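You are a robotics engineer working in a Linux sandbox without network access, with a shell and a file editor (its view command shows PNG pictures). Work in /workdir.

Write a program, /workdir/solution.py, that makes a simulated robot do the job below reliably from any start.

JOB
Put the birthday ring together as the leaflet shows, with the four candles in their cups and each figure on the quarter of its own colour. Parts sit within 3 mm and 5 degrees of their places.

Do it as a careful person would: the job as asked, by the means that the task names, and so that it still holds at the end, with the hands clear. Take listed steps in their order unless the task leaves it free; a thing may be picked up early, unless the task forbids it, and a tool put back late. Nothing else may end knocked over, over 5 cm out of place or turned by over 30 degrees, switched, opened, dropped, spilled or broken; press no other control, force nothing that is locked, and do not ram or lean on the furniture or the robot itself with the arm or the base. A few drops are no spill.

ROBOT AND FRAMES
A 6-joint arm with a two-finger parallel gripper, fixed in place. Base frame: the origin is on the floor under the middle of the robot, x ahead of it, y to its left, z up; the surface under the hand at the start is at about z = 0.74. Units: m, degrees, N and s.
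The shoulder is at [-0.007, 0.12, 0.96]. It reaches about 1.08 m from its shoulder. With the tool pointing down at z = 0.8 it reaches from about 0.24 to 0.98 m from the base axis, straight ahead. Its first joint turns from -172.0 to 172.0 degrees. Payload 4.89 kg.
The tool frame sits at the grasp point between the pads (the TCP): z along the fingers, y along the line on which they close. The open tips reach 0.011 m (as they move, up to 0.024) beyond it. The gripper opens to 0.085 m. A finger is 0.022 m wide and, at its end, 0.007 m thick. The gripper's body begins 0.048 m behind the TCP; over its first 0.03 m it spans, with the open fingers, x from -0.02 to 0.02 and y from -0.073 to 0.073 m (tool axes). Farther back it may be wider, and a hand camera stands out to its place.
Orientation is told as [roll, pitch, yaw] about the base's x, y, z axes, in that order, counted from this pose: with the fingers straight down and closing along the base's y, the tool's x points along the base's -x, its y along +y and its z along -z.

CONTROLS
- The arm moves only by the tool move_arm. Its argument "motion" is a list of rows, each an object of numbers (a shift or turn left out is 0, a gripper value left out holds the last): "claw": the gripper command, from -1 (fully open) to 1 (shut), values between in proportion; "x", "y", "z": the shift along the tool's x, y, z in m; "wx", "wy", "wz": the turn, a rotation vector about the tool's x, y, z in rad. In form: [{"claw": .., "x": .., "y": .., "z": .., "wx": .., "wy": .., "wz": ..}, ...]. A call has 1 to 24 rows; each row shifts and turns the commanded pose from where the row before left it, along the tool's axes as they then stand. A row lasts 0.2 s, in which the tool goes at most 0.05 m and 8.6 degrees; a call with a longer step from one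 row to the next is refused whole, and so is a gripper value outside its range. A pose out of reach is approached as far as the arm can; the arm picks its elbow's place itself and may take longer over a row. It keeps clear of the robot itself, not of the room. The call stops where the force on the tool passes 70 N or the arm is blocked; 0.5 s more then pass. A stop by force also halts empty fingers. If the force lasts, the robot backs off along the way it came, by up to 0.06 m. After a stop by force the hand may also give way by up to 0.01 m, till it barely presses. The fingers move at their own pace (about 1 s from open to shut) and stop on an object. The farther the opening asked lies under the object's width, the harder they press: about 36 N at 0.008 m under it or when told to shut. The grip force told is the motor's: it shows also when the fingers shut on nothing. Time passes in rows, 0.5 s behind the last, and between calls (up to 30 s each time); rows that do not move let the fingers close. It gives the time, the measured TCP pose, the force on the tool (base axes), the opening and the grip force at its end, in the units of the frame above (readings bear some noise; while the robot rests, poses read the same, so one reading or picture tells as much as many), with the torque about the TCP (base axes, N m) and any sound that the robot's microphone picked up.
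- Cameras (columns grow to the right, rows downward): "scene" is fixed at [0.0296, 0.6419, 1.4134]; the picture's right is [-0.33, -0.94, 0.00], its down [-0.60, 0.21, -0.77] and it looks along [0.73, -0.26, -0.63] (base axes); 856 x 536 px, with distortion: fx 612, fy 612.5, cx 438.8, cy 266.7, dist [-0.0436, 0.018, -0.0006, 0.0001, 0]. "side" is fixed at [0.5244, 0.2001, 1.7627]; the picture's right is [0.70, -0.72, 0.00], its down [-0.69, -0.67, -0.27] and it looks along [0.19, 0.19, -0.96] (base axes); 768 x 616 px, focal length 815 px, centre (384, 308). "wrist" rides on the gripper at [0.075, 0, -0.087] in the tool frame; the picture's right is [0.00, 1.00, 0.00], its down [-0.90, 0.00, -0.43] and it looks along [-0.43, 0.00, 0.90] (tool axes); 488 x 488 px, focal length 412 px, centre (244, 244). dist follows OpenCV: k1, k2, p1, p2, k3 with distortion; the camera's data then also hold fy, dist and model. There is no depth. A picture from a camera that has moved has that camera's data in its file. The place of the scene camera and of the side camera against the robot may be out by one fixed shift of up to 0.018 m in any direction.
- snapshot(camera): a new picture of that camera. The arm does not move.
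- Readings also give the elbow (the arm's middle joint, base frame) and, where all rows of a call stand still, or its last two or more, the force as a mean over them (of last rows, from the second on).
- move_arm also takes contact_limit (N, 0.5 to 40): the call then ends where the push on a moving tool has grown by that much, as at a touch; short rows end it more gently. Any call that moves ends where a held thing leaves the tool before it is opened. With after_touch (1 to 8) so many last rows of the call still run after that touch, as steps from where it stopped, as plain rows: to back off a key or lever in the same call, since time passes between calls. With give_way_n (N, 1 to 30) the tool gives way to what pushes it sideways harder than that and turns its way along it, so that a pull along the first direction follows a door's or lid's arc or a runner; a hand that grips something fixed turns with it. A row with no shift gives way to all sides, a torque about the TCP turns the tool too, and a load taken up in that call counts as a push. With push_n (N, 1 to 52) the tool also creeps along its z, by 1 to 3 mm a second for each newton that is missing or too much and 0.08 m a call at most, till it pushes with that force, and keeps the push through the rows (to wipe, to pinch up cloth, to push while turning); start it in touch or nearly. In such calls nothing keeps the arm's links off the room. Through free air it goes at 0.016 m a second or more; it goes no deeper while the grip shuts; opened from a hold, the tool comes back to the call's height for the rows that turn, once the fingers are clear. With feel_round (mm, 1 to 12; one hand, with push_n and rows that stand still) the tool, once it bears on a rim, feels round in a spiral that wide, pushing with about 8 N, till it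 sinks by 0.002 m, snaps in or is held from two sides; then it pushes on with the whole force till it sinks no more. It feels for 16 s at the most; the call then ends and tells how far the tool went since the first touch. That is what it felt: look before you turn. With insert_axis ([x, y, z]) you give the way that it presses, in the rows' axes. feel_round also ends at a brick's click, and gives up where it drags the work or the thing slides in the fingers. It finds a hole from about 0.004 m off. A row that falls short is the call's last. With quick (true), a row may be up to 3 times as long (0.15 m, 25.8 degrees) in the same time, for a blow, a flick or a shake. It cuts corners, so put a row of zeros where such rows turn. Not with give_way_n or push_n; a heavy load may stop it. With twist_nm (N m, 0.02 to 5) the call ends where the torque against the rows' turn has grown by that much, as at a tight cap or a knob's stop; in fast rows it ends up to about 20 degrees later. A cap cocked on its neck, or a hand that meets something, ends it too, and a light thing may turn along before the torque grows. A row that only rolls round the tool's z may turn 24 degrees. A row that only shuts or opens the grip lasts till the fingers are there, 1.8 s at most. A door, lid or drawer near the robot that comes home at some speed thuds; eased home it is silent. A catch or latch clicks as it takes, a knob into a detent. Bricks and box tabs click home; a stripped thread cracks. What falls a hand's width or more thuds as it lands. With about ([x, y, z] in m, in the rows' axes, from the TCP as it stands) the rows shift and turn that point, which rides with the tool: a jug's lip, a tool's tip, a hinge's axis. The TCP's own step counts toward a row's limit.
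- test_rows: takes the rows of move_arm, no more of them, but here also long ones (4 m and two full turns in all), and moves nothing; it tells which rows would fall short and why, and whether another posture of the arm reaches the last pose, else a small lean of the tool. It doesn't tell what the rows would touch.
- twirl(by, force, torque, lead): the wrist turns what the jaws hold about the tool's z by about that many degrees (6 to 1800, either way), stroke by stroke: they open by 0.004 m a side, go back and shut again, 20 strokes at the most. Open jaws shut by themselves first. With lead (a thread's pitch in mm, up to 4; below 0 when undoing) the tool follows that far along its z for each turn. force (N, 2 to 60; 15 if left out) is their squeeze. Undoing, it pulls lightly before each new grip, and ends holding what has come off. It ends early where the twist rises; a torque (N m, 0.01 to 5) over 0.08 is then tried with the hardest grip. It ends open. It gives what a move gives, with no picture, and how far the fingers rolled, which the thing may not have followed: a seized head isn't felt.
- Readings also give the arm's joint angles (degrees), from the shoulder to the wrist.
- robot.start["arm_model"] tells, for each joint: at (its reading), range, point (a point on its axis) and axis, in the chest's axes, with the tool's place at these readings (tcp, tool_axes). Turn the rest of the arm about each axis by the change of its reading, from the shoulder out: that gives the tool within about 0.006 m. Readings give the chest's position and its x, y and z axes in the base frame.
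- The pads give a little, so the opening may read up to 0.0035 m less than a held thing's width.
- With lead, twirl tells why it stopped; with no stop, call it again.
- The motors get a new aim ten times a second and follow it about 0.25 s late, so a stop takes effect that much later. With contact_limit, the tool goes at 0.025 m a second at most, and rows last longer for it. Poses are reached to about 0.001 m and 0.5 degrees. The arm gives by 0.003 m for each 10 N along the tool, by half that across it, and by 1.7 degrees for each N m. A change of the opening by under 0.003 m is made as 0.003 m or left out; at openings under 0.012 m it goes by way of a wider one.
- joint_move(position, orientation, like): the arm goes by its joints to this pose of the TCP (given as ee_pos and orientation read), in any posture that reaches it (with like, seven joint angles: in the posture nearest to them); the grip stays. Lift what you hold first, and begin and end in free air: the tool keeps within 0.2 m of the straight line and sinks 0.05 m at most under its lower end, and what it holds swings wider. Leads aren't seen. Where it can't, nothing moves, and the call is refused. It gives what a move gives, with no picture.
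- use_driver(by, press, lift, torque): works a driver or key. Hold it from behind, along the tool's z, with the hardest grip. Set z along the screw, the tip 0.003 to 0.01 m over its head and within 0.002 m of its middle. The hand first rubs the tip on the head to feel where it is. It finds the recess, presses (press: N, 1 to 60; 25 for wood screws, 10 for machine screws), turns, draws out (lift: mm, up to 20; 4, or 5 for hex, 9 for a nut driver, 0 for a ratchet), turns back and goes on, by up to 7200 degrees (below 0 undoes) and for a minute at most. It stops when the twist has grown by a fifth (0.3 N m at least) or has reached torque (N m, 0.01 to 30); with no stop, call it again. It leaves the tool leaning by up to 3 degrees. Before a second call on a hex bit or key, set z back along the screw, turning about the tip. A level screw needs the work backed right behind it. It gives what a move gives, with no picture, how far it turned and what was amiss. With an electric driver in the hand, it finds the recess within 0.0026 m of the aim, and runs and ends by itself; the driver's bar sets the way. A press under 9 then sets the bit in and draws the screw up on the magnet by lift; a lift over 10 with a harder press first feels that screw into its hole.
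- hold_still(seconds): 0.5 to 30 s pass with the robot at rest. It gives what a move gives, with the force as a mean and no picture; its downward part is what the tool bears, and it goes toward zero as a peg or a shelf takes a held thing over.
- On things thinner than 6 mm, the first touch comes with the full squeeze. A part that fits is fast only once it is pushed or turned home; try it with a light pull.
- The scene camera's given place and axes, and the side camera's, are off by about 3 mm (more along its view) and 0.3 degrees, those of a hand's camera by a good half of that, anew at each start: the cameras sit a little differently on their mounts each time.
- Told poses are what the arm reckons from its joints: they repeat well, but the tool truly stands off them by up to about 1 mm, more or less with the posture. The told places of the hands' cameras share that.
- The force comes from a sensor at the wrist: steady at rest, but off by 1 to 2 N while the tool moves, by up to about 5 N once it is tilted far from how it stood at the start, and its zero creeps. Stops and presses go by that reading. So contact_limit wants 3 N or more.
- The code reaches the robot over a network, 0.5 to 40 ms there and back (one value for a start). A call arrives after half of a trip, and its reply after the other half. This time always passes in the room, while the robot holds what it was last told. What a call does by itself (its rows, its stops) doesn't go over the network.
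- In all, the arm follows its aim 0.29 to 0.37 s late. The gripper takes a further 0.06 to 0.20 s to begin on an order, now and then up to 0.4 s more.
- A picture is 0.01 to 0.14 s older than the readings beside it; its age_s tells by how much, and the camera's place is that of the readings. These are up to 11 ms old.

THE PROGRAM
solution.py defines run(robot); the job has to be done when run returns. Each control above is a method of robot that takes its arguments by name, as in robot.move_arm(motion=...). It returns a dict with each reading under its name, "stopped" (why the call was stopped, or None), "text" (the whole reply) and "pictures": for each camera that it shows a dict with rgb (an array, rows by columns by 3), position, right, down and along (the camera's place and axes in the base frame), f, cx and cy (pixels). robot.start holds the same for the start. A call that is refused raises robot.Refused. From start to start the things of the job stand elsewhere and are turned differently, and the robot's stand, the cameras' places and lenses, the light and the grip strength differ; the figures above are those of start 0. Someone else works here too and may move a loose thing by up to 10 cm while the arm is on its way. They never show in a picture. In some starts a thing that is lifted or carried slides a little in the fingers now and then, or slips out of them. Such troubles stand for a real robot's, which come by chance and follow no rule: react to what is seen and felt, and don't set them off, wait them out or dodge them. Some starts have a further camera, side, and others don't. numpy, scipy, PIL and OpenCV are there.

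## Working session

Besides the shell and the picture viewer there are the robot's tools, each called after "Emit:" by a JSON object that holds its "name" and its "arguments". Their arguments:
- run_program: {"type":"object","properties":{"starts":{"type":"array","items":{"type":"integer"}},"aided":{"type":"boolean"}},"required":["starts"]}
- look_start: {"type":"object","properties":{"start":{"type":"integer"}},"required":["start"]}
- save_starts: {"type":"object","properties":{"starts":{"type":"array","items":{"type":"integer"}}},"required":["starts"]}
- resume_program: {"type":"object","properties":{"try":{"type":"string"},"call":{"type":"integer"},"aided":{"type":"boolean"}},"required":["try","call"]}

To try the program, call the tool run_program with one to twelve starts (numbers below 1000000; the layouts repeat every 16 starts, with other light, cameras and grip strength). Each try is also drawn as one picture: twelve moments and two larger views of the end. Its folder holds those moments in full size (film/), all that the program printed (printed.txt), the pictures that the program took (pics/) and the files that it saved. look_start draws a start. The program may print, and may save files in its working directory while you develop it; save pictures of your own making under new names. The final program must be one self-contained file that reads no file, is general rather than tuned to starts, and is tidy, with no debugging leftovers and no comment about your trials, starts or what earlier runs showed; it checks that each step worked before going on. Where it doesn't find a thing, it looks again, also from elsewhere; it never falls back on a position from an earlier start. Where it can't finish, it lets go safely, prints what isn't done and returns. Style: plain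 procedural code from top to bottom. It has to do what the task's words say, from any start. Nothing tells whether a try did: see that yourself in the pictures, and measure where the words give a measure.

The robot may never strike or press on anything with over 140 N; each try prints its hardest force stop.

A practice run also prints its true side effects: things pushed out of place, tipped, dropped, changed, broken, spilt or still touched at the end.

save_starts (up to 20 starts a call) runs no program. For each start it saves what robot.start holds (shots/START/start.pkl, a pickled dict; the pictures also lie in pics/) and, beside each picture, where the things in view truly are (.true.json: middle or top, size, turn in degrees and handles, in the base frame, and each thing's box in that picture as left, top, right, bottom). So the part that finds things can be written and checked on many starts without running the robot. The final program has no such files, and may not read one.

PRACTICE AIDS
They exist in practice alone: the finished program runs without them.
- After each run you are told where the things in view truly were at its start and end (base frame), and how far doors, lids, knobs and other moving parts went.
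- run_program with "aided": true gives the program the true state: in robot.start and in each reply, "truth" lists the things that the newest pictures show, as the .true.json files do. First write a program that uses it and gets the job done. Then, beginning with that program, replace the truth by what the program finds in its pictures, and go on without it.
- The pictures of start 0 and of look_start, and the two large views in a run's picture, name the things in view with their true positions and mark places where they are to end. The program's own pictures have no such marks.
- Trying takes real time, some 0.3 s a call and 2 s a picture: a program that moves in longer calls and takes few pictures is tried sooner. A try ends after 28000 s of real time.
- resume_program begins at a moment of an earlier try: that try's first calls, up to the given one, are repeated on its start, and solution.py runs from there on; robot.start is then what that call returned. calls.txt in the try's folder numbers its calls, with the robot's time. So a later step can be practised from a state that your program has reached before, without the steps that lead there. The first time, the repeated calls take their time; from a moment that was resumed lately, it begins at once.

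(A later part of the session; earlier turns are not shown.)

```bash
cd /workdir; cat src/e_move.py src/f_plan.py
```

```text
# ---------------------------------------------------------------- the arm

class Trouble(Exception):
    """A step did not go as it should."""


def tool_axes(yaw, lean=0.0):
    """Fingers closing level and across the heading yaw, their tips swung towards it by lean."""
    return about_z(yaw) @ turn([0, -math.radians(lean), 0]) @ TOOL_DOWN


def angles_of(R):
    return Rotation.from_matrix(R @ TOOL_DOWN).as_euler("xyz", degrees=True)


def axes_of(angles):
    return Rotation.from_euler("xyz", angles, degrees=True).as_matrix() @ TOOL_DOWN


def measure_arm(start):
    """The arm's lengths, from the model that the robot gives."""
    model = start["arm_model"]
    points, axes = np.array(model["point"]), np.array(model["axis"])
    across = axes[1]
    upper, fore = (np.linalg.norm(np.cross(points[b] - points[a], across)) for a, b in ((1, 3), (3, 4)))
    world["arm"] = dict(foot=np.array(start["chest position"]) + points[0], length=upper + fore,
                        offset=(points[5] - points[0]) @ across, wrist=abs((points[6] - points[5]) @ axes[5]),
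                        hand=(np.array(model["tcp"]) - points[5]) @ axes[6], roll=model["range"][6][1])


def posture(p, R):
    """For a tool pose: the reach to spare, the first and the last joint's angle, and the wrist's three joints."""
    arm = world["arm"]
    centre = p - arm["hand"] * R[:, 2]
    out = centre - arm["foot"]
    first = bearing(out) - math.degrees(math.asin(min(1.0, arm["offset"] / math.hypot(out[0], out[1]))))
    across = heading(first + 90)
    onward = np.cross(R[:, 2], across)
    bend = np.linalg.norm(onward)
    onward = unit(onward)
    joint = centre - arm["wrist"] * onward
    stretch = np.linalg.norm(joint - arm["offset"] * across - arm["foot"])
    spare = min(arm["length"] - stretch, stretch - 0.25, 0.2 * (bend - 0.4))
    last = math.degrees(math.atan2(onward @ R[:, 1], -onward @ R[:, 0]))
    return spare, first, last, np.array([centre, joint, joint - arm["offset"] * across])


def reachable(p, R, spare=0.012):
    left, _, last, _ = posture(p, R)
    return left > spare and abs(last) < world["arm"]["roll"] - 700 * spare


def path_between(p0, R0, p1, R1, step=0.04, degrees=7.0):
    """Poses along the straight way between two, turning the way round that the last joint allows."""
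    a0, a1 = angles_of(R0), angles_of(R1)
    (_, first0, last0, _), (_, first1, last1, _) = posture(p0, R0), posture(p1, R1)
    expected = (first1 - first0) - (last1 - last0)
    a1[2] = a0[2] + expected + wrapped(a1[2] - a0[2] - expected)
    count = max(1, math.ceil(max(np.linalg.norm(p1 - p0) / step, np.linalg.norm(a1 - a0) / degrees)))
    return [(p0 + (p1 - p0) * k / count, axes_of(a0 + (a1 - a0) * k / count)) for k in range(count + 1)]


def rows_along(poses):
    rows = []
    for (p0, R0), (p1, R1) in zip(poses, poses[1:]):
        values = [*((p1 - p0) @ R0), *turn_vector(R0.T @ R1)]
        rows.append({name: round(float(value), 8) for name, value in zip(("x", "y", "z", "wx", "wy", "wz"), values)})
    return rows


def claw_for(opening):
    return float(np.clip(1 - 2 * opening / FULL_OPENING, -1, 1))


def take_readings(reply):
    world["told_at"] = np.array(reply["ee_pos"], float)
    world.update(at=world["told_at"] - world["bias"], axes=axes_of(reply["orientation"]),
                 opening=float(reply["grip_width"]), force=np.array(reply["ft_force"], float))
    world["time"] = reply["t"]  # DEV
    return reply["stopped"]


def send(robot, poses, opening=None, **options):
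    """Takes the commanded pose through these poses; returns why the arm was stopped, or None."""
    for first in range(0, len(poses), 24):
        start, chunk = world["aim"], poses[first:first + 24]
        rows = rows_along([start] + chunk)
        if opening is not None:
            rows[0]["claw"] = claw_for(opening)
        reply = robot.move_arm(motion=rows, **options)
        stopped = take_readings(reply)
        p, R = chunk[-1]
        if stopped:
            way = unit(p - start[0])
            p = start[0] + way * (way @ (world["at"] - start[0]))
        world["aim"] = (p if np.linalg.norm(p - world["at"]) < 0.003 else world["at"],
                        R if np.linalg.norm(turn_vector(R.T @ world["axes"])) < 0.02 else world["axes"])
        log("  move", len(rows), options, "t", reply["t"], world["at"].round(4), reply["orientation"], "err", ((world["at"] - chunk[-1][0]) * 1000).round(2), np.degrees(turn_vector(world["axes"] @ R.T)).round(2), "F", reply["ft_force"], reply["torque"], "w", reply["grip_width"], reply["grasp_force"], extra(reply)[:200])  # DEV
        if stopped:
            return stopped
    return None


def move_to(robot, p, R, opening=None, step=0.04, **options):
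    """Goes straight to a pose; returns why it was stopped, or None."""
    return send(robot, path_between(*world["aim"], p, R, step)[1:], opening, **options)


def square_up(robot, p, R, idle):
    """Takes up the axes R exactly. The arm leaves out the last bit of a turn, so it ends with a nod about idle."""
    for _ in range(3):
        nod = turn(idle * math.radians(2.5)) @ R
        send(robot, path_between(*world["aim"], p, nod)[1:] + [(p, R)])
        miss = turn_vector(world["axes"] @ R.T)
        miss -= idle * (idle @ miss)
        world["aim"] = (world["aim"][0], turn(miss) @ world["aim"][1])
        if np.linalg.norm(miss) < math.radians(0.13):
            return


def steer_down(robot, p, heights):
    """Comes down over p by stages, taking out the sideways miss at each; says whether it touched something."""
    for height in heights:
        if move_to(robot, p + height * UP, world["aim"][1], step=0.0013, contact_limit=4):
            return True
        world["aim"] = (np.append(world["at"][:2], world["aim"][0][2]), world["aim"][1])
    return False


def set_opening(robot, opening):
    send(robot, [world["aim"]], opening)


def take_picture(robot):
    """A new view from the hand camera, which also tells the tool's pose more finely than the readings."""
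    reply = robot.snapshot(camera="wrist")
    view = make_view(reply["pictures"]["wrist"], world["opening"])
    world["at"], world["axes"] = tool_of(view)
    world["offsets"].append(world["told_at"] - world["at"])
    world["bias"] = np.median(world["offsets"], axis=0)
    keep_view(view, reply)  # DEV
    return view


# ---------------------------------------------------------------- keeping clear

def hand_boxes(opening):
    """The hand as boxes in the tool frame, as (low, high) corners; all but the pads have some room added."""
    half, tip = opening / 2, tip_reach(opening)
    boxes = [((-0.024, -half - 0.046, -0.08), (0.024, half + 0.046, -0.045)),
             ((-0.044, -0.044, -0.2), (0.044, 0.044, -0.074)),
             ((-0.068, -0.024, -0.13), (0.0, 0.024, -0.072)),
             ((0.04, -0.019, -0.125), (0.102, 0.019, -0.076))]
    for width, depth, front, back in ((0.011, 0.008, tip, tip - 0.02), (0.012, 0.019, tip - 0.014, tip - 0.04),
                                      (0.022, 0.034, tip - 0.036, -0.05)):
        boxes += [((-width, half, back), (width, half + depth, front)),
                  ((-width, -half - depth, back), (width, -half, front))]
    return np.array(boxes)


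def distance_to_boxes(points, boxes):
    beyond = np.maximum(boxes[:, 0] - points[:, None], points[:, None] - boxes[:, 1])
    return float(np.min(np.linalg.norm(np.maximum(beyond, 0), axis=2) + np.minimum(beyond.max(axis=2), 0)))


def ground_clearance(points):
    """How far points are clear of the table, the boards and the leaflet, above or beside them."""
    rise = points[:, 2] - ground_height(points, 0.002)
    for margin in (-0.002, -0.006):
        rise = np.maximum(rise, np.minimum(margin, points[:, 2] - ground_height(points, margin)))
    return float(rise.min())


def clearance(p, R, opening, parts, carried=None):
    """The least gap between the hand, with what it carries, and everything else."""
    boxes = hand_boxes(opening)
    shares = box_corners((0, 0.5, 1), (0, 0.5, 1), (0, 1))
    points = (boxes[:, None, 0] + shares * (boxes[:, None, 1] - boxes[:, None, 0])).reshape(-1, 3) @ R.T + p
    wrist = posture(p, R)[3]
    gap = min(ground_clearance(points), float(np.min(wrist[:, 2] - 0.075 - ground_height(wrist, 0.07))))
    load = None
    if carried is not None:
        load = to_base(carried, SHAPES[carried["kind"]]["skin"][::3]) @ R.T + p
        gap = min(gap, ground_clearance(load))
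    for part in parts:
        if np.linalg.norm(middle_of(part) - p) < 0.4:
            skin = to_base(part, SHAPES[part["kind"]]["skin"][::2])
            gap = min(gap, distance_to_boxes((skin - p) @ R, boxes),
                      float(np.linalg.norm(skin[:, None] - wrist, axis=2).min()) - 0.075)
            if load is not None and np.linalg.norm(middle_of(part) - p) < 0.22:
                gap = min(gap, float(np.linalg.norm(skin[::2, None] - load, axis=2).min()) - 0.003)
    return gap


def standing_parts():
    """The parts that are not in the hand."""
    return [part for part in world["parts"] if part is not world["held"]]


def raised(p, R, height):
    """The place at this height over p, drawn in towards the robot as far as the arm's reach asks."""
    above = np.array([p[0], p[1], max(p[2], height)])
    for _ in range(30):
        if posture(above, R)[0] > 0.008:
            break
        above = above - 0.005 * unit((above - world["arm"]["foot"]) * [1, 1, 0])
    return above


def travel(robot, p, R, opening=None):
    """Goes to a pose in free air: up as far as need be, across, and down."""
    start, start_axes = world["aim"]
    width = max(world["opening"], opening or 0.0)
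    carried = world["in_hand"] if world["held"] is not None else None
    needed = min(0.02, *(clearance(*pose, width, standing_parts(), carried) - 0.002
                         for pose in ((start, start_axes), (p, R))))
    for height in np.arange(min(start[2], p[2]), world["table"] + 0.36, 0.015):
        high_start, high_end = raised(start, start_axes, height), raised(p, R, height)
        across = [(raised(q, Q, 0.0), Q) for q, Q in path_between(high_start, start_axes, high_end, R, 0.03)]
        if all(clearance(q, Q, width, standing_parts(), carried) > needed for q, Q in across[::-1]):
            break
    poses = [(start, start_axes)]
    for q, Q in across + [(p, R)]:
        if np.linalg.norm(q - poses[-1][0]) > 1e-5 or np.abs(Q - poses[-1][1]).max() > 1e-5:
            poses += path_between(*poses[-1], q, Q, 0.04, 7.5)[1:]
    stopped = send(robot, poses[1:] + [(p, R)], opening)
    check_hold()
    if not stopped and np.linalg.norm(world["at"] - p) > 0.004:
        stopped = move_to(robot, p, R)
    if stopped or np.linalg.norm(world["at"] - p) > 0.004:
        raise Trouble("the arm did not get through: %s" % stopped)


def check_hold():
    """Raises if the part that should be in the fingers is gone."""
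    part = world["held"]
    if part is not None and world["opening"] < world["held_width"] - 0.0045:
        world["held"] = None
        part["lost"] = True
        raise Trouble("the %s slipped out of the fingers" % name_of(part))


# ---------------------------------------------------------------- choosing grips

# Where a turned part is gripped: height on it, width there, the most of the pads that lies beyond
# that height, and the height of what the finger tips must stay above (all in mm).
GRIPS = {"cup": (9.0, 16.8, 6.0, 1.2), "egg": (17.0, 32.2, 12.0, 0.0), "beehive": (9.6, 33.2, 8.0, 0.0),
         "spruce": (10.0, 36.2, 8.0, 0.0), "toadstool": (25.0, 37.8, 12.0, 0.0), "candle": (56.0, 12.7, 21.0, 0.0)}
FINGER_ROOM = 0.016


def width_of(part):
    return RING_OUTER - RING_INNER if part["kind"] == "quarter" else GRIPS[part["kind"]][1] * MM


def lies(part):
    return tilt_of(part["R"]) > 28


def grip_pose(part, grip):
    """The tool's pose for a grip: (turn about the part, lean, where on a quarter)."""
    yaw, lean, where = grip
    tip = tip_reach(width_of(part))
    sine, cosine = abs(math.sin(math.radians(lean))), math.cos(math.radians(lean))
    if part["kind"] == "quarter":
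        R = part["R"] @ tool_axes(where - 90 + yaw, lean)
        tips = to_base(part, (RING_MIDDLE - 0.0005) * heading(where) + (0.004 + 0.011 * sine) * UP)
        return tips - tip * R[:, 2] + 0.008 * (R[:, 2] + cosine * part["R"][:, 2]), R
    height, _, depth, floor = (value * MM for value in GRIPS[part["kind"]])
    axis = part["R"][:, 2]
    if not lies(part):
        R = swing(UP, axis) @ tool_axes(yaw, lean)
        depth = min(depth, (height - floor - 0.0025 - 0.011 * sine) / cosine)
        return part["p"] + height * axis + (depth - tip) * R[:, 2], R
    R = tool_axes(bearing(axis) + yaw, lean)
    point = part["p"] + height * axis
    depth = min(depth, (point[2] - float(ground_height(point)) - 0.002 - 0.011 * sine) / cosine)
    if part["kind"] == "cup":
        return lying_cup_grip(part, R, tip), R
    return point + (depth - tip) * R[:, 2], R


def lying_cup_grip(part, R, tip):
    """The TCP for a lying cup: the pads' lower corner just over the flange and a little past the axis."""
    axis = part["R"][:, 2]
    side = -np.sign(R[:, 0] @ axis)
    past = unit(np.cross(R[:, 1], axis))
    corner = part["p"] + 0.003 * axis + 0.003 * past * -np.sign(past[2])
    return corner - tip * R[:, 2] - side * 0.011 * R[:, 0]


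def possible_grips(part):
    """All grips to be considered, each with what speaks against it."""
    if part["kind"] == "quarter":
        return [(0.05 * abs(lean) + 0.04 * abs(where - 90), (yaw, lean, where)) for yaw in (0, 180)
                for lean in range(-25, 26, 5) for where in (90, 82, 98, 106, 114)]
    if lies(part):
        return [(0.01 * abs(lean), (yaw, lean, 0)) for yaw in (0, 180) for lean in range(-55, 56, 5)]
    most = 15 if part["kind"] == "cup" else 30
    return [(0.05 * abs(lean) + 0.002 * abs(wrapped(yaw - bearing(part["p"]))), (yaw, lean, 0))
            for yaw in range(0, 360, 15) for lean in range(-most, most + 1, 5)]


def relative(part, p, R):
    """The part in the frame of a tool at p, R."""
    return dict(part, p=(part["p"] - p) @ R, R=R.T @ part["R"], sunk=False)


def carried_to(in_hand, p, R):
    """The part in the hand when the tool is at p, R."""
    return dict(in_hand, p=p + R @ in_hand["p"], R=R @ in_hand["R"])


def tool_for(in_hand, target, yaw=None):
    """The tool pose that brings the part in the hand to its target; a turned part with the hand at yaw."""
    if in_hand["kind"] == "quarter":
        R = target["R"] @ in_hand["R"].T
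    else:
        R = swing(TOOL_DOWN @ in_hand["R"][:, 2], target["R"][:, 2]) @ TOOL_DOWN
        R = turn(target["R"][:, 2] * math.radians(yaw - angles_of(R)[2])) @ R
    return place_for(in_hand, target, R), R


def place_for(in_hand, target, R):
    """Where the TCP must be, with the axes R, for the foot of the part in the hand to be at its target."""
    foot = SHAPES[in_hand["kind"]]["foot"]
    return to_base(target, foot) - R @ to_base(in_hand, foot)


def pose_cost(p, R, part, others):
    """What speaks against gripping or letting go at this pose; infinite if it cannot be done."""
    if not (reachable(p, R) and reachable(p + 0.045 * UP, R, 0.007) and reachable(p - 0.07 * R[:, 2], R, 0.005)):
        return math.inf
    opening = width_of(part) + FINGER_ROOM
    gap = min(clearance(p, R, opening, others), clearance(p - 0.025 * R[:, 2], R, opening, others))
    beside = clearance(p + 0.012 * UP, R, opening + 0.008, others)
    if gap < -0.005:
        return math.inf
    return 1500 * max(0.0, 0.0015 - gap) + 150 * max(0.0, 0.01 - beside) + 40 * max(0.0, 0.03 - posture(p, R)[0])


def best_setting(in_hand, target, others):
    """The best way to hold the hand at the target: its cost and the hand's yaw."""
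    if in_hand["kind"] == "quarter":
        return pose_cost(*tool_for(in_hand, target), in_hand, others), None
    inward = bearing(world["site"]["p"] - target["p"])
    best = (math.inf, None)
    for turned in (0, 180, 15, -15, 165, -165, 30, -30, 150, -150, 50, -50, 130, -130, 70, -70, 110, -110, 90, -90):
        cost = 0.01 * min(abs(turned), 180 - abs(turned))
        if cost >= best[0]:
            break
        cost += pose_cost(*tool_for(in_hand, target, inward + turned), in_hand, others)
        if cost < best[0]:
            best = (cost, inward + turned)
    return best


def choose_grip(part, target, avoid=()):
    """The best grip that both picks the part up and brings it to the target: its cost, and the grip or None."""
    others = [other for other in world["parts"] if other is not part]
    best, settings = (math.inf, None), {}
    for cost, grip in sorted(possible_grips(part)):
        if cost >= best[0]:
            break
        p, R = grip_pose(part, grip)
        cost += pose_cost(p, R, part, others) + 2.0 * sum(abs(wrapped(grip[0] - g[0])) < 40 for g in avoid)
        if cost >= best[0]:
            continue
        key = grip if part["kind"] == "quarter" or lies(part) else grip[1]
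        if key not in settings:
            in_hand = relative(part, p, R)
            slant = math.degrees(math.acos(np.clip(-in_hand["R"][2, 2], -1, 1)))
            settings[key] = math.inf
            if slant < 62:
                settings[key] = best_setting(in_hand, target, others)[0] + 0.03 * slant * lies(part)
        if cost + settings[key] < best[0]:
            best = (cost + settings[key], grip)
    return best


def room_for_ring(centre, others):
    """How much room a ring with its middle here has to the boards, the leaflet, the table's edge and the parts."""
    room = float(sample(world["on_table"].astype(np.float32), cell_of(centre)[None, None])[0, 0]) - 0.02
    for radius in np.arange(0.04, 0.2, 0.01):
        circle = centre + radius * np.array([heading(a) for a in range(0, 360, 10)])
        if ground_height(circle).max() > world["table"]:
            room = min(room, radius - 0.005)
            break
    for part in others:
        skin = to_base(part, SHAPES[part["kind"]]["skin"][::4])
        room = min(room, float(np.linalg.norm((skin - centre)[:, :2], axis=1).min()))
    return room - RING_OUTER


def choose_site(quarters):
    """A free place for the ring, well within reach, and turned so that every quarter can be set in."""
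    red = quarters["red"]
    others = [part for part in world["parts"] if part is not red]
    sites = []
    for offset in box_corners(np.arange(-0.45, 0.451, 0.02), np.arange(-0.45, 0.451, 0.02), (0,)):
        centre = red["p"] * [1, 1, 0] + world["table"] * UP + offset
        reach = level_distance(centre, world["arm"]["foot"])
        if 0.45 < reach < 0.76:
            room = room_for_ring(centre, others)
            sites.append((60 * max(0.0, 0.055 - room) + 500 * max(0.0, 0.012 - room) + 20 * max(0.0, abs(reach - 0.6) - 0.04)
                          + 2 * np.linalg.norm(offset), tuple(centre)))
    centre = np.array(min(sites)[1])
    best = (math.inf, None)
    for turned in (0, 20, -20, 40, -40, 60, -60, 90, -90):
        cost = 0.01 * abs(turned)
        if cost >= best[0]:
            break
        yaw = bearing(red["R"][:, 0]) + turned
        for k, colour in enumerate(RING_ORDER):
            if colour in quarters and cost < best[0]:
                cost += min(50.0, choose_grip(quarters[colour], dict(p=centre, R=about_z(yaw + 90 * k)))[0])
        if cost < best[0]:
            best = (cost, dict(p=centre, R=about_z(yaw)))
    return best[1]
```

```bash
cd /workdir; cat src/g_look.py src/h_job.py; cat dev/lab.py dev/t9.py
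```

```text
# ---------------------------------------------------------------- looking around

ALL_SMALL_PARTS = ["cup"] * 4 + list(FIGURE_OF.values()) + ["candle"] * 4


def work_bearing(picture):
    """In which direction the work lies, by the coloured patches that the fixed camera sees on the mat."""
    view = make_view(picture, FULL_OPENING)
    centre = view["told_at"] + view["told_axes"][2] * (world["table"] - view["told_at"][2]) / view["told_axes"][2, 2]
    world["map_corner"] = centre[:2] - CELL * CELLS / 2
    balance_colours([view])
    mat = (from_above(view, colour_map(view, "mat"), 0.0) > 0.5).astype(np.uint8)
    mat = hull_of(cv2.morphologyEx(mat, cv2.MORPH_OPEN, disc(0.03)))
    bearings = []
    for colour in ("green", "red", "blue"):
        _, peak, _, cell = cv2.minMaxLoc(cv2.GaussianBlur(from_above(view, colour_map(view, colour), 0.03), (0, 0), 8) * mat)
        if peak > 0.25:
            bearings.append(bearing(place_of(cell)))
    world["gains"] = np.ones(3, np.float32)
    return float(np.median(bearings)) if bearings else bearing(centre)


def look_from(robot, p, R, opening=None):
    travel(robot, p, R, opening)
    return take_picture(robot)


def sweep(robot, wide):
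    """Pictures of the whole work area, from three arcs over it."""
    views = []
    half = 52 if wide else 39
    for reach, lean, count, way in ((0.5, 0, 4, 1), (0.72, 0, 7, -1), (0.76, 15, 7, 1)):
        for angle in world["bearing"] + way * np.linspace(-half, half, count + wide * 3):
            p = (reach - 0.06 * wide) * heading(angle) + (world["table"] + 0.27) * UP
            views.append(look_from(robot, p, tool_axes(angle, lean), FULL_OPENING))
    return views


def look_round(robot, point, turns, distance=0.22):
    """Pictures of a point from several sides; turns are (yaw from the robot's side, lean)."""
    views = []
    for turned, lean in turns:
        for extra_lean, farther in ((0, 0), (0, 0.05), (15, 0), (15, 0.05), (30, 0.05), (30, 0.12)):
            R = turn(heading(bearing(point) - 90) * math.radians(extra_lean)) @ tool_axes(bearing(point) + turned, lean)
            p = point - R @ (CAMERA_AT + (distance + farther) * CAMERA_ALONG)
            if reachable(p, R) and clearance(p, R, FULL_OPENING, standing_parts()) > 0.015:
                views.append(look_from(robot, p, R, FULL_OPENING))
                break
    return views


def others_than(*parts):
    return [other for other in world["parts"] if not any(other is part for part in parts)]


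def forget(part):
    world["parts"] = others_than(part)


def refit(part, views, shift=4.0):
    """Measures a standing part again, expecting it within shift mm; says whether it is still there."""
    trial = dict(part)
    spans = (14, 10, 7, 5, 3, 2) if shift > 2 else (5, 3, 2, 2)
    if part["kind"] == "quarter" and tilt_of(part["R"]) < 0.5:
        freedom = [shift, shift, 0, 0, 0, shift]
    elif part.get("sunk"):
        freedom = [shift, shift, 0, 0, 0, 0]
    else:
        freedom = [shift, shift, 1, 3, 3, 2 * shift]
    share = fit_part(trial, views, freedom, others_than(part), spans)
    log("  refit", pose_text(trial), "share %.2f seen %d" % (share, trial["seen"]), "moved", ((middle_of(trial) - middle_of(part)) * 1000).round(2), truth_error(trial))  # DEV
    if share > 0.45 and trial["seen"] > 40:
        part.update(trial)
        return True
    return False


def quarter_of(colour):
    return next((part for part in world["parts"] if part["kind"] == "quarter" and part["colour"] == colour), None)


def missing_small_parts():
    missing = list(ALL_SMALL_PARTS)
    for part in world["parts"]:
        if part["kind"] in missing:
            missing.remove(part["kind"])
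    return missing


def set_on_ground(part):
    """Puts a part that stands level at exactly the height of the table or of a board."""
    for height in (0.0, BOARD_HEIGHT):
        if tilt_of(part["R"]) < 0.5 and abs(part["p"][2] - world["table"] - height) < 0.006:
            if part["kind"] == "quarter" or part.get("sunk"):
                part["p"] = np.append(part["p"][:2], world["table"] + height)


def take_stock(views):
    """Forgets the parts that these views do not find in their places, and looks for all that are missing."""
    for part in list(world["parts"]):
        near = nearest_views(views, part)
        if near and not refit(part, near) and len(visible_contour(near[0], part, others_than(part))[0]) > 40:
            forget(part)
    for colour in RING_ORDER:
        if quarter_of(colour) is None:
            part = find_quarter(views, colour, world["parts"])
            if part is not None:
                set_on_ground(part)
                world["parts"].append(part)
    for kind, colour in STEPS[4:]:
        seat = seat_for(kind, colour)
        if seat is not None and kind in missing_small_parts() and part_in(kind, seat) is None:
            part = dict(new_part(kind, COLOUR_OF[kind], seat["p"], seat["R"]), sunk=True)
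            near = nearest_views(views, part)
            if near and body_likeness(part, near) > 0.6 and refit(part, near, 1.0):
                world["parts"].append(part)
    for part in find_small_parts(views, missing_small_parts(), world["parts"]):
        set_on_ground(part)
        world["parts"].append(part)
    for part in world["parts"]:  # DEV
        log(" stock", pose_text(part), part.get("sunk"), "%.2f" % part.get("share", 0), truth_error(part))  # DEV
    for view in views:
        view["maps"].clear()


def survey(robot, wide=False):
    """Looks over the whole work area."""
    views = sweep(robot, wide)
    balance_colours(views)
    if len(world["boards"]) < 2 or world["leaflet"] is None:
        map_table(views)
        log("boards", world["boards"], world["leaflet"])  # DEV
    take_stock(views)
    return views


def calibrate_camera(robot, quarter):
    """Finds how the hand camera sits on its mount, by looking at one quarter from all sides."""
    views = look_round(robot, middle_of(quarter), ((-140, 0), (-90, 20), (-40, -20), (0, 0), (40, 20), (90, -20), (140, 0)), 0.2)
    trial, mount = dict(quarter), world["mount"]
    share = fit_part(trial, views, [5, 5, 0, 0, 0, 5], others_than(quarter), spans=(14, 10, 8, 5, 3, 2, 2),
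                     mount_freedom=[2, 2, 2, 0.2, 0.2, 0.2])
    log("calibrated", len(views), share, (world["mount"][:3] * 1000).round(2), np.degrees(world["mount"][3:]).round(3), truth_error(trial))  # DEV
    if share < 0.6 or len(views) < 4:
        world["mount"] = mount
        quarter["lost"] = True
        raise Trouble("the %s is not where it was put" % name_of(quarter))
    quarter.update(trial)
    world["calibrated"] = True


# ---------------------------------------------------------------- the steps of the leaflet

STEPS = ([("quarter", colour) for colour in RING_ORDER] + [("cup", colour) for colour in RING_ORDER]
         + [(FIGURE_OF[colour], colour) for colour in RING_ORDER] + [("candle", colour) for colour in RING_ORDER])
CANDLE_SEAT = 0.0165


def step_name(kind, colour):
    return "the %s quarter" % colour if kind == "quarter" else "the %s on the %s quarter" % (kind, colour)


def quarter_seat(colour):
    """Where a quarter belongs: the first on the site, the others with the socket on the tail before it."""
    index = RING_ORDER.index(colour)
    if index == 0:
        return world["site"]
    first, before = quarter_of(RING_ORDER[0]), quarter_of(RING_ORDER[index - 1])
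    if first is None or before is None:
        return None
    socket = to_base(before, RING_MIDDLE * heading(135))
    tail = to_base(first, RING_MIDDLE * heading(135 + 90 * index))
    R = about_z(bearing(socket - tail))
    p = (socket + tail) / 2 - R @ SHAPES["quarter"]["foot"] if index == 3 else socket - R @ (RING_MIDDLE * heading(45))
    return dict(p=np.append(p[:2], world["table"]), R=R)


def seat_for(kind, colour):
    """The pose in which a step leaves its part, or None while what it goes into is not there."""
    if kind == "quarter":
        return quarter_seat(colour)
    quarter = quarter_of(colour)
    if quarter is None:
        return None
    hole = heading(CUP_HOLE_ANGLE if kind in ("cup", "candle") else FIGURE_HOLE_ANGLE)
    seat = dict(p=to_base(quarter, RING_MIDDLE * hole + RING_HEIGHT * UP), R=np.eye(3))
    if kind != "candle":
        return seat
    cup = part_in("cup", seat)
    return None if cup is None else dict(p=cup["p"] + CANDLE_SEAT * UP, R=np.eye(3))


def sits_in(part, seat):
    if part["kind"] == "quarter":
        return (np.linalg.norm(middle_of(part) - to_base(seat, SHAPES["quarter"]["middle"])) < 0.0028
                and np.linalg.norm(turn_vector(part["R"].T @ seat["R"])) < math.radians(3))
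    return np.linalg.norm(part["p"] - seat["p"]) < 0.0028 and tilt_of(part["R"]) < 5


def part_in(kind, seat):
    return next((part for part in standing_parts() if part["kind"] == kind and sits_in(part, seat)), None)


def is_done(kind, colour):
    if (kind, colour) == STEPS[0]:
        red = quarter_of(colour)
        return (red is not None and world["site"] is not None and tilt_of(red["R"]) < 2
                and (level_distance(red["p"], world["site"]["p"]) < 0.02 or is_done(*STEPS[1])))
    seat = seat_for(kind, colour)
    part = None if seat is None else part_in(kind, seat)
    return part is not None and (kind != "quarter" or part["colour"] == colour)


def in_place(part):
    return any(kind == part["kind"] and is_done(kind, colour)
               and (colour == part["colour"] if kind == "quarter" else sits_in(part, seat_for(kind, colour)))
               for kind, colour in STEPS)


# ---------------------------------------------------------------- picking up

def feel_to(robot, p, R, limit, step):
    """Goes slowly to a pose; says whether it touched something on the way."""
    return bool(move_to(robot, p, R, step=step, contact_limit=limit))


def pick_up(robot, part, grip):
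    width = width_of(part)
    for look in range(3):
        p, R = grip_pose(part, grip)
        above = look_from(robot, p - 0.065 * R[:, 2], R, max(0.06, width + FINGER_ROOM))
        if not refit(part, [above]):
            part["lost"] = True
            raise Trouble("the %s is not where it was" % name_of(part))
        if np.linalg.norm(grip_pose(part, grip)[0] - p) < 0.005:
            break
    p, R = grip_pose(part, grip)
    move_to(robot, p - 0.04 * R[:, 2], R, width + FINGER_ROOM)
    if feel_to(robot, p, R, 5, 0.004):
        raise Trouble("the fingers touched something beside the %s" % name_of(part))
    close = take_picture(robot)
    tilt = 0 if part["kind"] == "quarter" else 0.5
    share = fit_part(part, [above, close], [2, 2, 0.7, tilt, tilt, 2], others_than(part), (8, 5, 3, 2, 2))
    log("  close", pose_text(part), share, truth_error(part), (relative(part, *tool_of(close))["p"] * 1000).round(2))  # DEV
    world["in_hand"] = relative(part, *tool_of(close))
    set_opening(robot, width - 0.008)
    if abs(world["opening"] - width) > 0.004:
        part["lost"] = True
        raise Trouble("the fingers did not close on the %s" % name_of(part))
    world.update(held=part, held_width=world["opening"])
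    measure_in_hand(take_picture(robot), True)
    feel_to(robot, world["aim"][0] + 0.024 * UP, R, 25, 0.004)
    check_hold()


def measure_in_hand(view, first=False):
    """Measures how the part sits in the fingers."""
    part, (p, R) = world["held"], tool_of(view)
    trial = carried_to(world["in_hand"], p, R)
    trial["sunk"] = first and part.get("sunk", False)
    free = dict(trial); free_share = fit_part(free, [view], [3, 1.5, 4, 1.5, 3, 2], others_than(part), (16, 10, 6, 4, 3, 2), frame=R)  # DEV
    freedom = [1.5, 1.5, 0, 0, 0, 2] if part["kind"] == "quarter" else [1, 1.5, 0, 0.3, 0, 0]
    share = fit_part(trial, [view], freedom, others_than(part), (12, 8, 5, 3, 2, 2), frame=R)
    foot = SHAPES[part["kind"]]["foot"]  # DEV
    log("  in hand", name_of(part), "share %.2f seen %d" % (share, trial["seen"]), (to_base(relative(trial, p, R), foot) * 1000).round(2), np.degrees(turn_vector(relative(trial, p, R)["R"] @ world["in_hand"]["R"].T)).round(2), truth_error(trial), "| free %.2f" % free_share, (to_base(relative(free, p, R), foot) * 1000).round(2), np.degrees(turn_vector(relative(free, p, R)["R"] @ world["in_hand"]["R"].T)).round(2))  # DEV
    if share < 0.3:
        raise Trouble("the %s is not seen in the fingers" % name_of(part))
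    world["in_hand"] = relative(trial, p, R)
    part.update(p=trial["p"], R=trial["R"])


# ---------------------------------------------------------------- setting down

def let_go(robot):
    """Opens the fingers a little and draws the hand back."""
    part = world["held"]
    part.update(carried_to(world["in_hand"], world["at"], world["axes"]))
    world["held"] = None
    set_opening(robot, world["held_width"] + 0.014)
    p, R = world["aim"]
    send(robot, path_between(p, R, p - 0.065 * R[:, 2], R, 0.015)[1:] + [(p - 0.065 * R[:, 2], R)])


def set_in(robot, kind, colour):
    part, seat = world["held"], seat_for(kind, colour)
    yaw = best_setting(world["in_hand"], seat, standing_parts())[1]
    p, R = tool_for(world["in_hand"], seat, yaw)
    view = look_from(robot, p + 0.05 * UP, R)
    measure_in_hand(view)
    for other in standing_parts():
        if level_distance(middle_of(other), p) < 0.13 and in_place(other) and kind != "quarter":
            refit(other, [view], 1.5)
    seat = seat_for(kind, colour)
    p, R = tool_for(world["in_hand"], seat, yaw)
    depth = RING_HEIGHT if kind == "quarter" else 0.014
    square_up(robot, p + (depth + 0.012) * UP, R, R[:, 1] if kind == "quarter" else UP)
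    p = place_for(world["in_hand"], seat, world["axes"])
    touched = steer_down(robot, p, (depth + 0.006, depth + 0.002, -0.004))
    log("SET", kind, colour, touched, "left", ((world["at"] - p) * 1000).round(2), "F", world["force"])  # DEV
    if world["at"][2] - p[2] > 0.003:
        measure_in_hand(take_picture(robot))  # DEV
        move_to(robot, world["aim"][0], world["aim"][1], push_n=12, feel_round=3, insert_axis=[float(v) for v in -UP @ world["axes"]])
        log("FELT left", ((world["at"] - p) * 1000).round(2), "F", world["force"])  # DEV
    let_go(robot)
    part["sunk"] = kind != "quarter"
    part.update(p=seat["p"].copy(), R=seat["R"].copy())
    view = take_picture(robot)
    if not refit(part, [view], 1.5):
        part["lost"] = True
        raise Trouble("%s is not in its place" % step_name(kind, colour))


def do_step(robot, kind, colour):
    if (kind, colour) == STEPS[0]:
        world["site"] = choose_site({c: quarter_of(c) for c in RING_ORDER if quarter_of(c) is not None})
    seat = seat_for(kind, colour)
    loose = [part for part in world["parts"] if part["kind"] == kind and not in_place(part)
             and (kind != "quarter" or part["colour"] == colour)]
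    choices = [(*choose_grip(part, seat), part) for part in loose]
    cost, grip, part = min(choices, key=lambda choice: choice[0])
    log("STEP", kind, colour, pose_text(part), cost, grip, "seat", seat["p"].round(4), "time", world["time"], time.process_time())  # DEV
    pick_up(robot, part, grip)
    set_in(robot, kind, colour)


def run(robot):
    world.update(mount=np.zeros(6), gains=np.ones(3, np.float32), table=0.74, bias=np.zeros(3), offsets=[],
                 boards=[], leaflet=None, parts=[], held=None, site=None, calibrated=False)
    measure_arm(robot.start)
    take_readings(robot.start)
    world["aim"] = (world["at"], world["axes"])
    world["bearing"] = work_bearing(robot.start["pictures"]["scene"])
    world["map_corner"] = 0.75 * heading(world["bearing"])[:2] - CELL * CELLS / 2
    views = survey(robot)
    for kind, colour in STEPS:
        do_step(robot, kind, colour)
        if not world["calibrated"]:
            calibrate_camera(robot, quarter_of("red"))
            for part in others_than(quarter_of("red")):
                refit(part, nearest_views(views, part))
import sys,pickle,glob,json,time,os
src=''.join(open(f).read() for f in sorted(glob.glob('/workdir/src/*.py')))
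exec(compile(src,'all_src','exec'))
open('/workdir/dev/all_src','w').write(src)
np.set_printoptions(precision=4,suppress=True,linewidth=160)
world.update(mount=np.zeros(6),gains=np.ones(3,np.float32),table=0.74)
def load(f,opening=0.085):
    return make_view(pickle.load(open(f,'rb'))['pictures']['wrist'],opening)
def true_quarter(t,colour):
    R=about_z(t['yaw']); c=np.array(t['centre'])
    return new_part('quarter',colour,c-R@np.array([0,0.0805,0.011]),R)
def draw(view,parts,scale=2,crop=None,span=3,fingers=False):
    im=cv2.resize(np.ascontiguousarray(view['rgb'][:,:,::-1]),None,fx=scale,fy=scale,interpolation=cv2.INTER_CUBIC)
    if fingers:
        cs,_=cv2.findContours(cv2.resize(finger_mask(view),None,fx=scale,fy=scale),cv2.RETR_LIST,cv2.CHAIN_APPROX_NONE); cv2.drawContours(im,cs,-1,(255,255,0),1)
    for part in parts:
        pts,px,n,s=visible_contour(view,part,[o for o in parts if o is not part])
        if not len(px): continue
        m,t=find_edges(view,part['colour'],px,n,s,span)
        for a,b,c in zip(px,m,t):
            cv2.circle(im,tuple(int(v) for v in ((a+0.5)*scale-0.5)*8),8 if scale>1.2 else 4,(255,255,255) if abs(b)<1.2 and c>0.1 else (255,0,255),-1,shift=3)
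    if crop is not None:
        c=(project(view,middle_of(parts[0]))*scale).astype(int); h=int(crop*scale)
        im=cv2.copyMakeBorder(im,h,h,h,h,0); c=np.clip(c,0,488*scale-1).astype(int); im=im[c[1]:c[1]+2*h,c[0]:c[0]+2*h]
    return im
def grid(ims,cols,out='/workdir/v/a.png'):
    ims=list(ims)
    while len(ims)%cols: ims.append(ims[0]*0)
    cv2.imwrite(out,np.vstack([np.hstack(ims[j:j+cols]) for j in range(0,len(ims),cols)]))
def true_parts(T):
    out=[]; cols=iter(RING_ORDER)
    for t in T:
        k=t['name'].split()[-1]
        if k=='quarter': out.append(true_quarter(t,next(cols))); continue
        pr=SHAPES[k]['profile']; a=np.radians(t['tilt'])
        q=new_part(k,COLOUR_OF[k],np.array(t['centre'])-SHAPES[k]['middle'],np.eye(3)); q['sunk']=t['foot_top_z'][0]>0.743; q['tilt']=t['tilt']
        out.append(q)
    return out
def run_views(d):
    pics=sorted(glob.glob(d+'/pics/*_wrist.png'))
    pics=[p for p in pics if not os.path.basename(p).startswith('000_')]
    return pics
def at(d,n):
    v,st,T=pickle.load(open(d+'/v%03d.pkl'%n,'rb'))
    v['rgb']=cv2.imread(run_views(d)[n-1])[:,:,::-1].copy()
    world.update(st); v['T']=T
    return v
exec(open('/workdir/dev/lab.py').read())
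d=sys.argv[1]; ims=[]
for n in map(int,sys.argv[2].split(',')):
    v=at(d,n)
    if world['held'] is not None: q=carried_to(world['in_hand'],*tool_of(v))
    else: q=min(world['parts'],key=lambda p:np.linalg.norm(middle_of(p)-tool_of(v)[0]-0.03*tool_of(v)[1][:,2]))
    ims.append(draw(v,[q]+[o for o in world['parts'] if o is not q and o is not world['held']][:0],scale=2.5,crop=100,fingers=True))
grid(ims,3)
```

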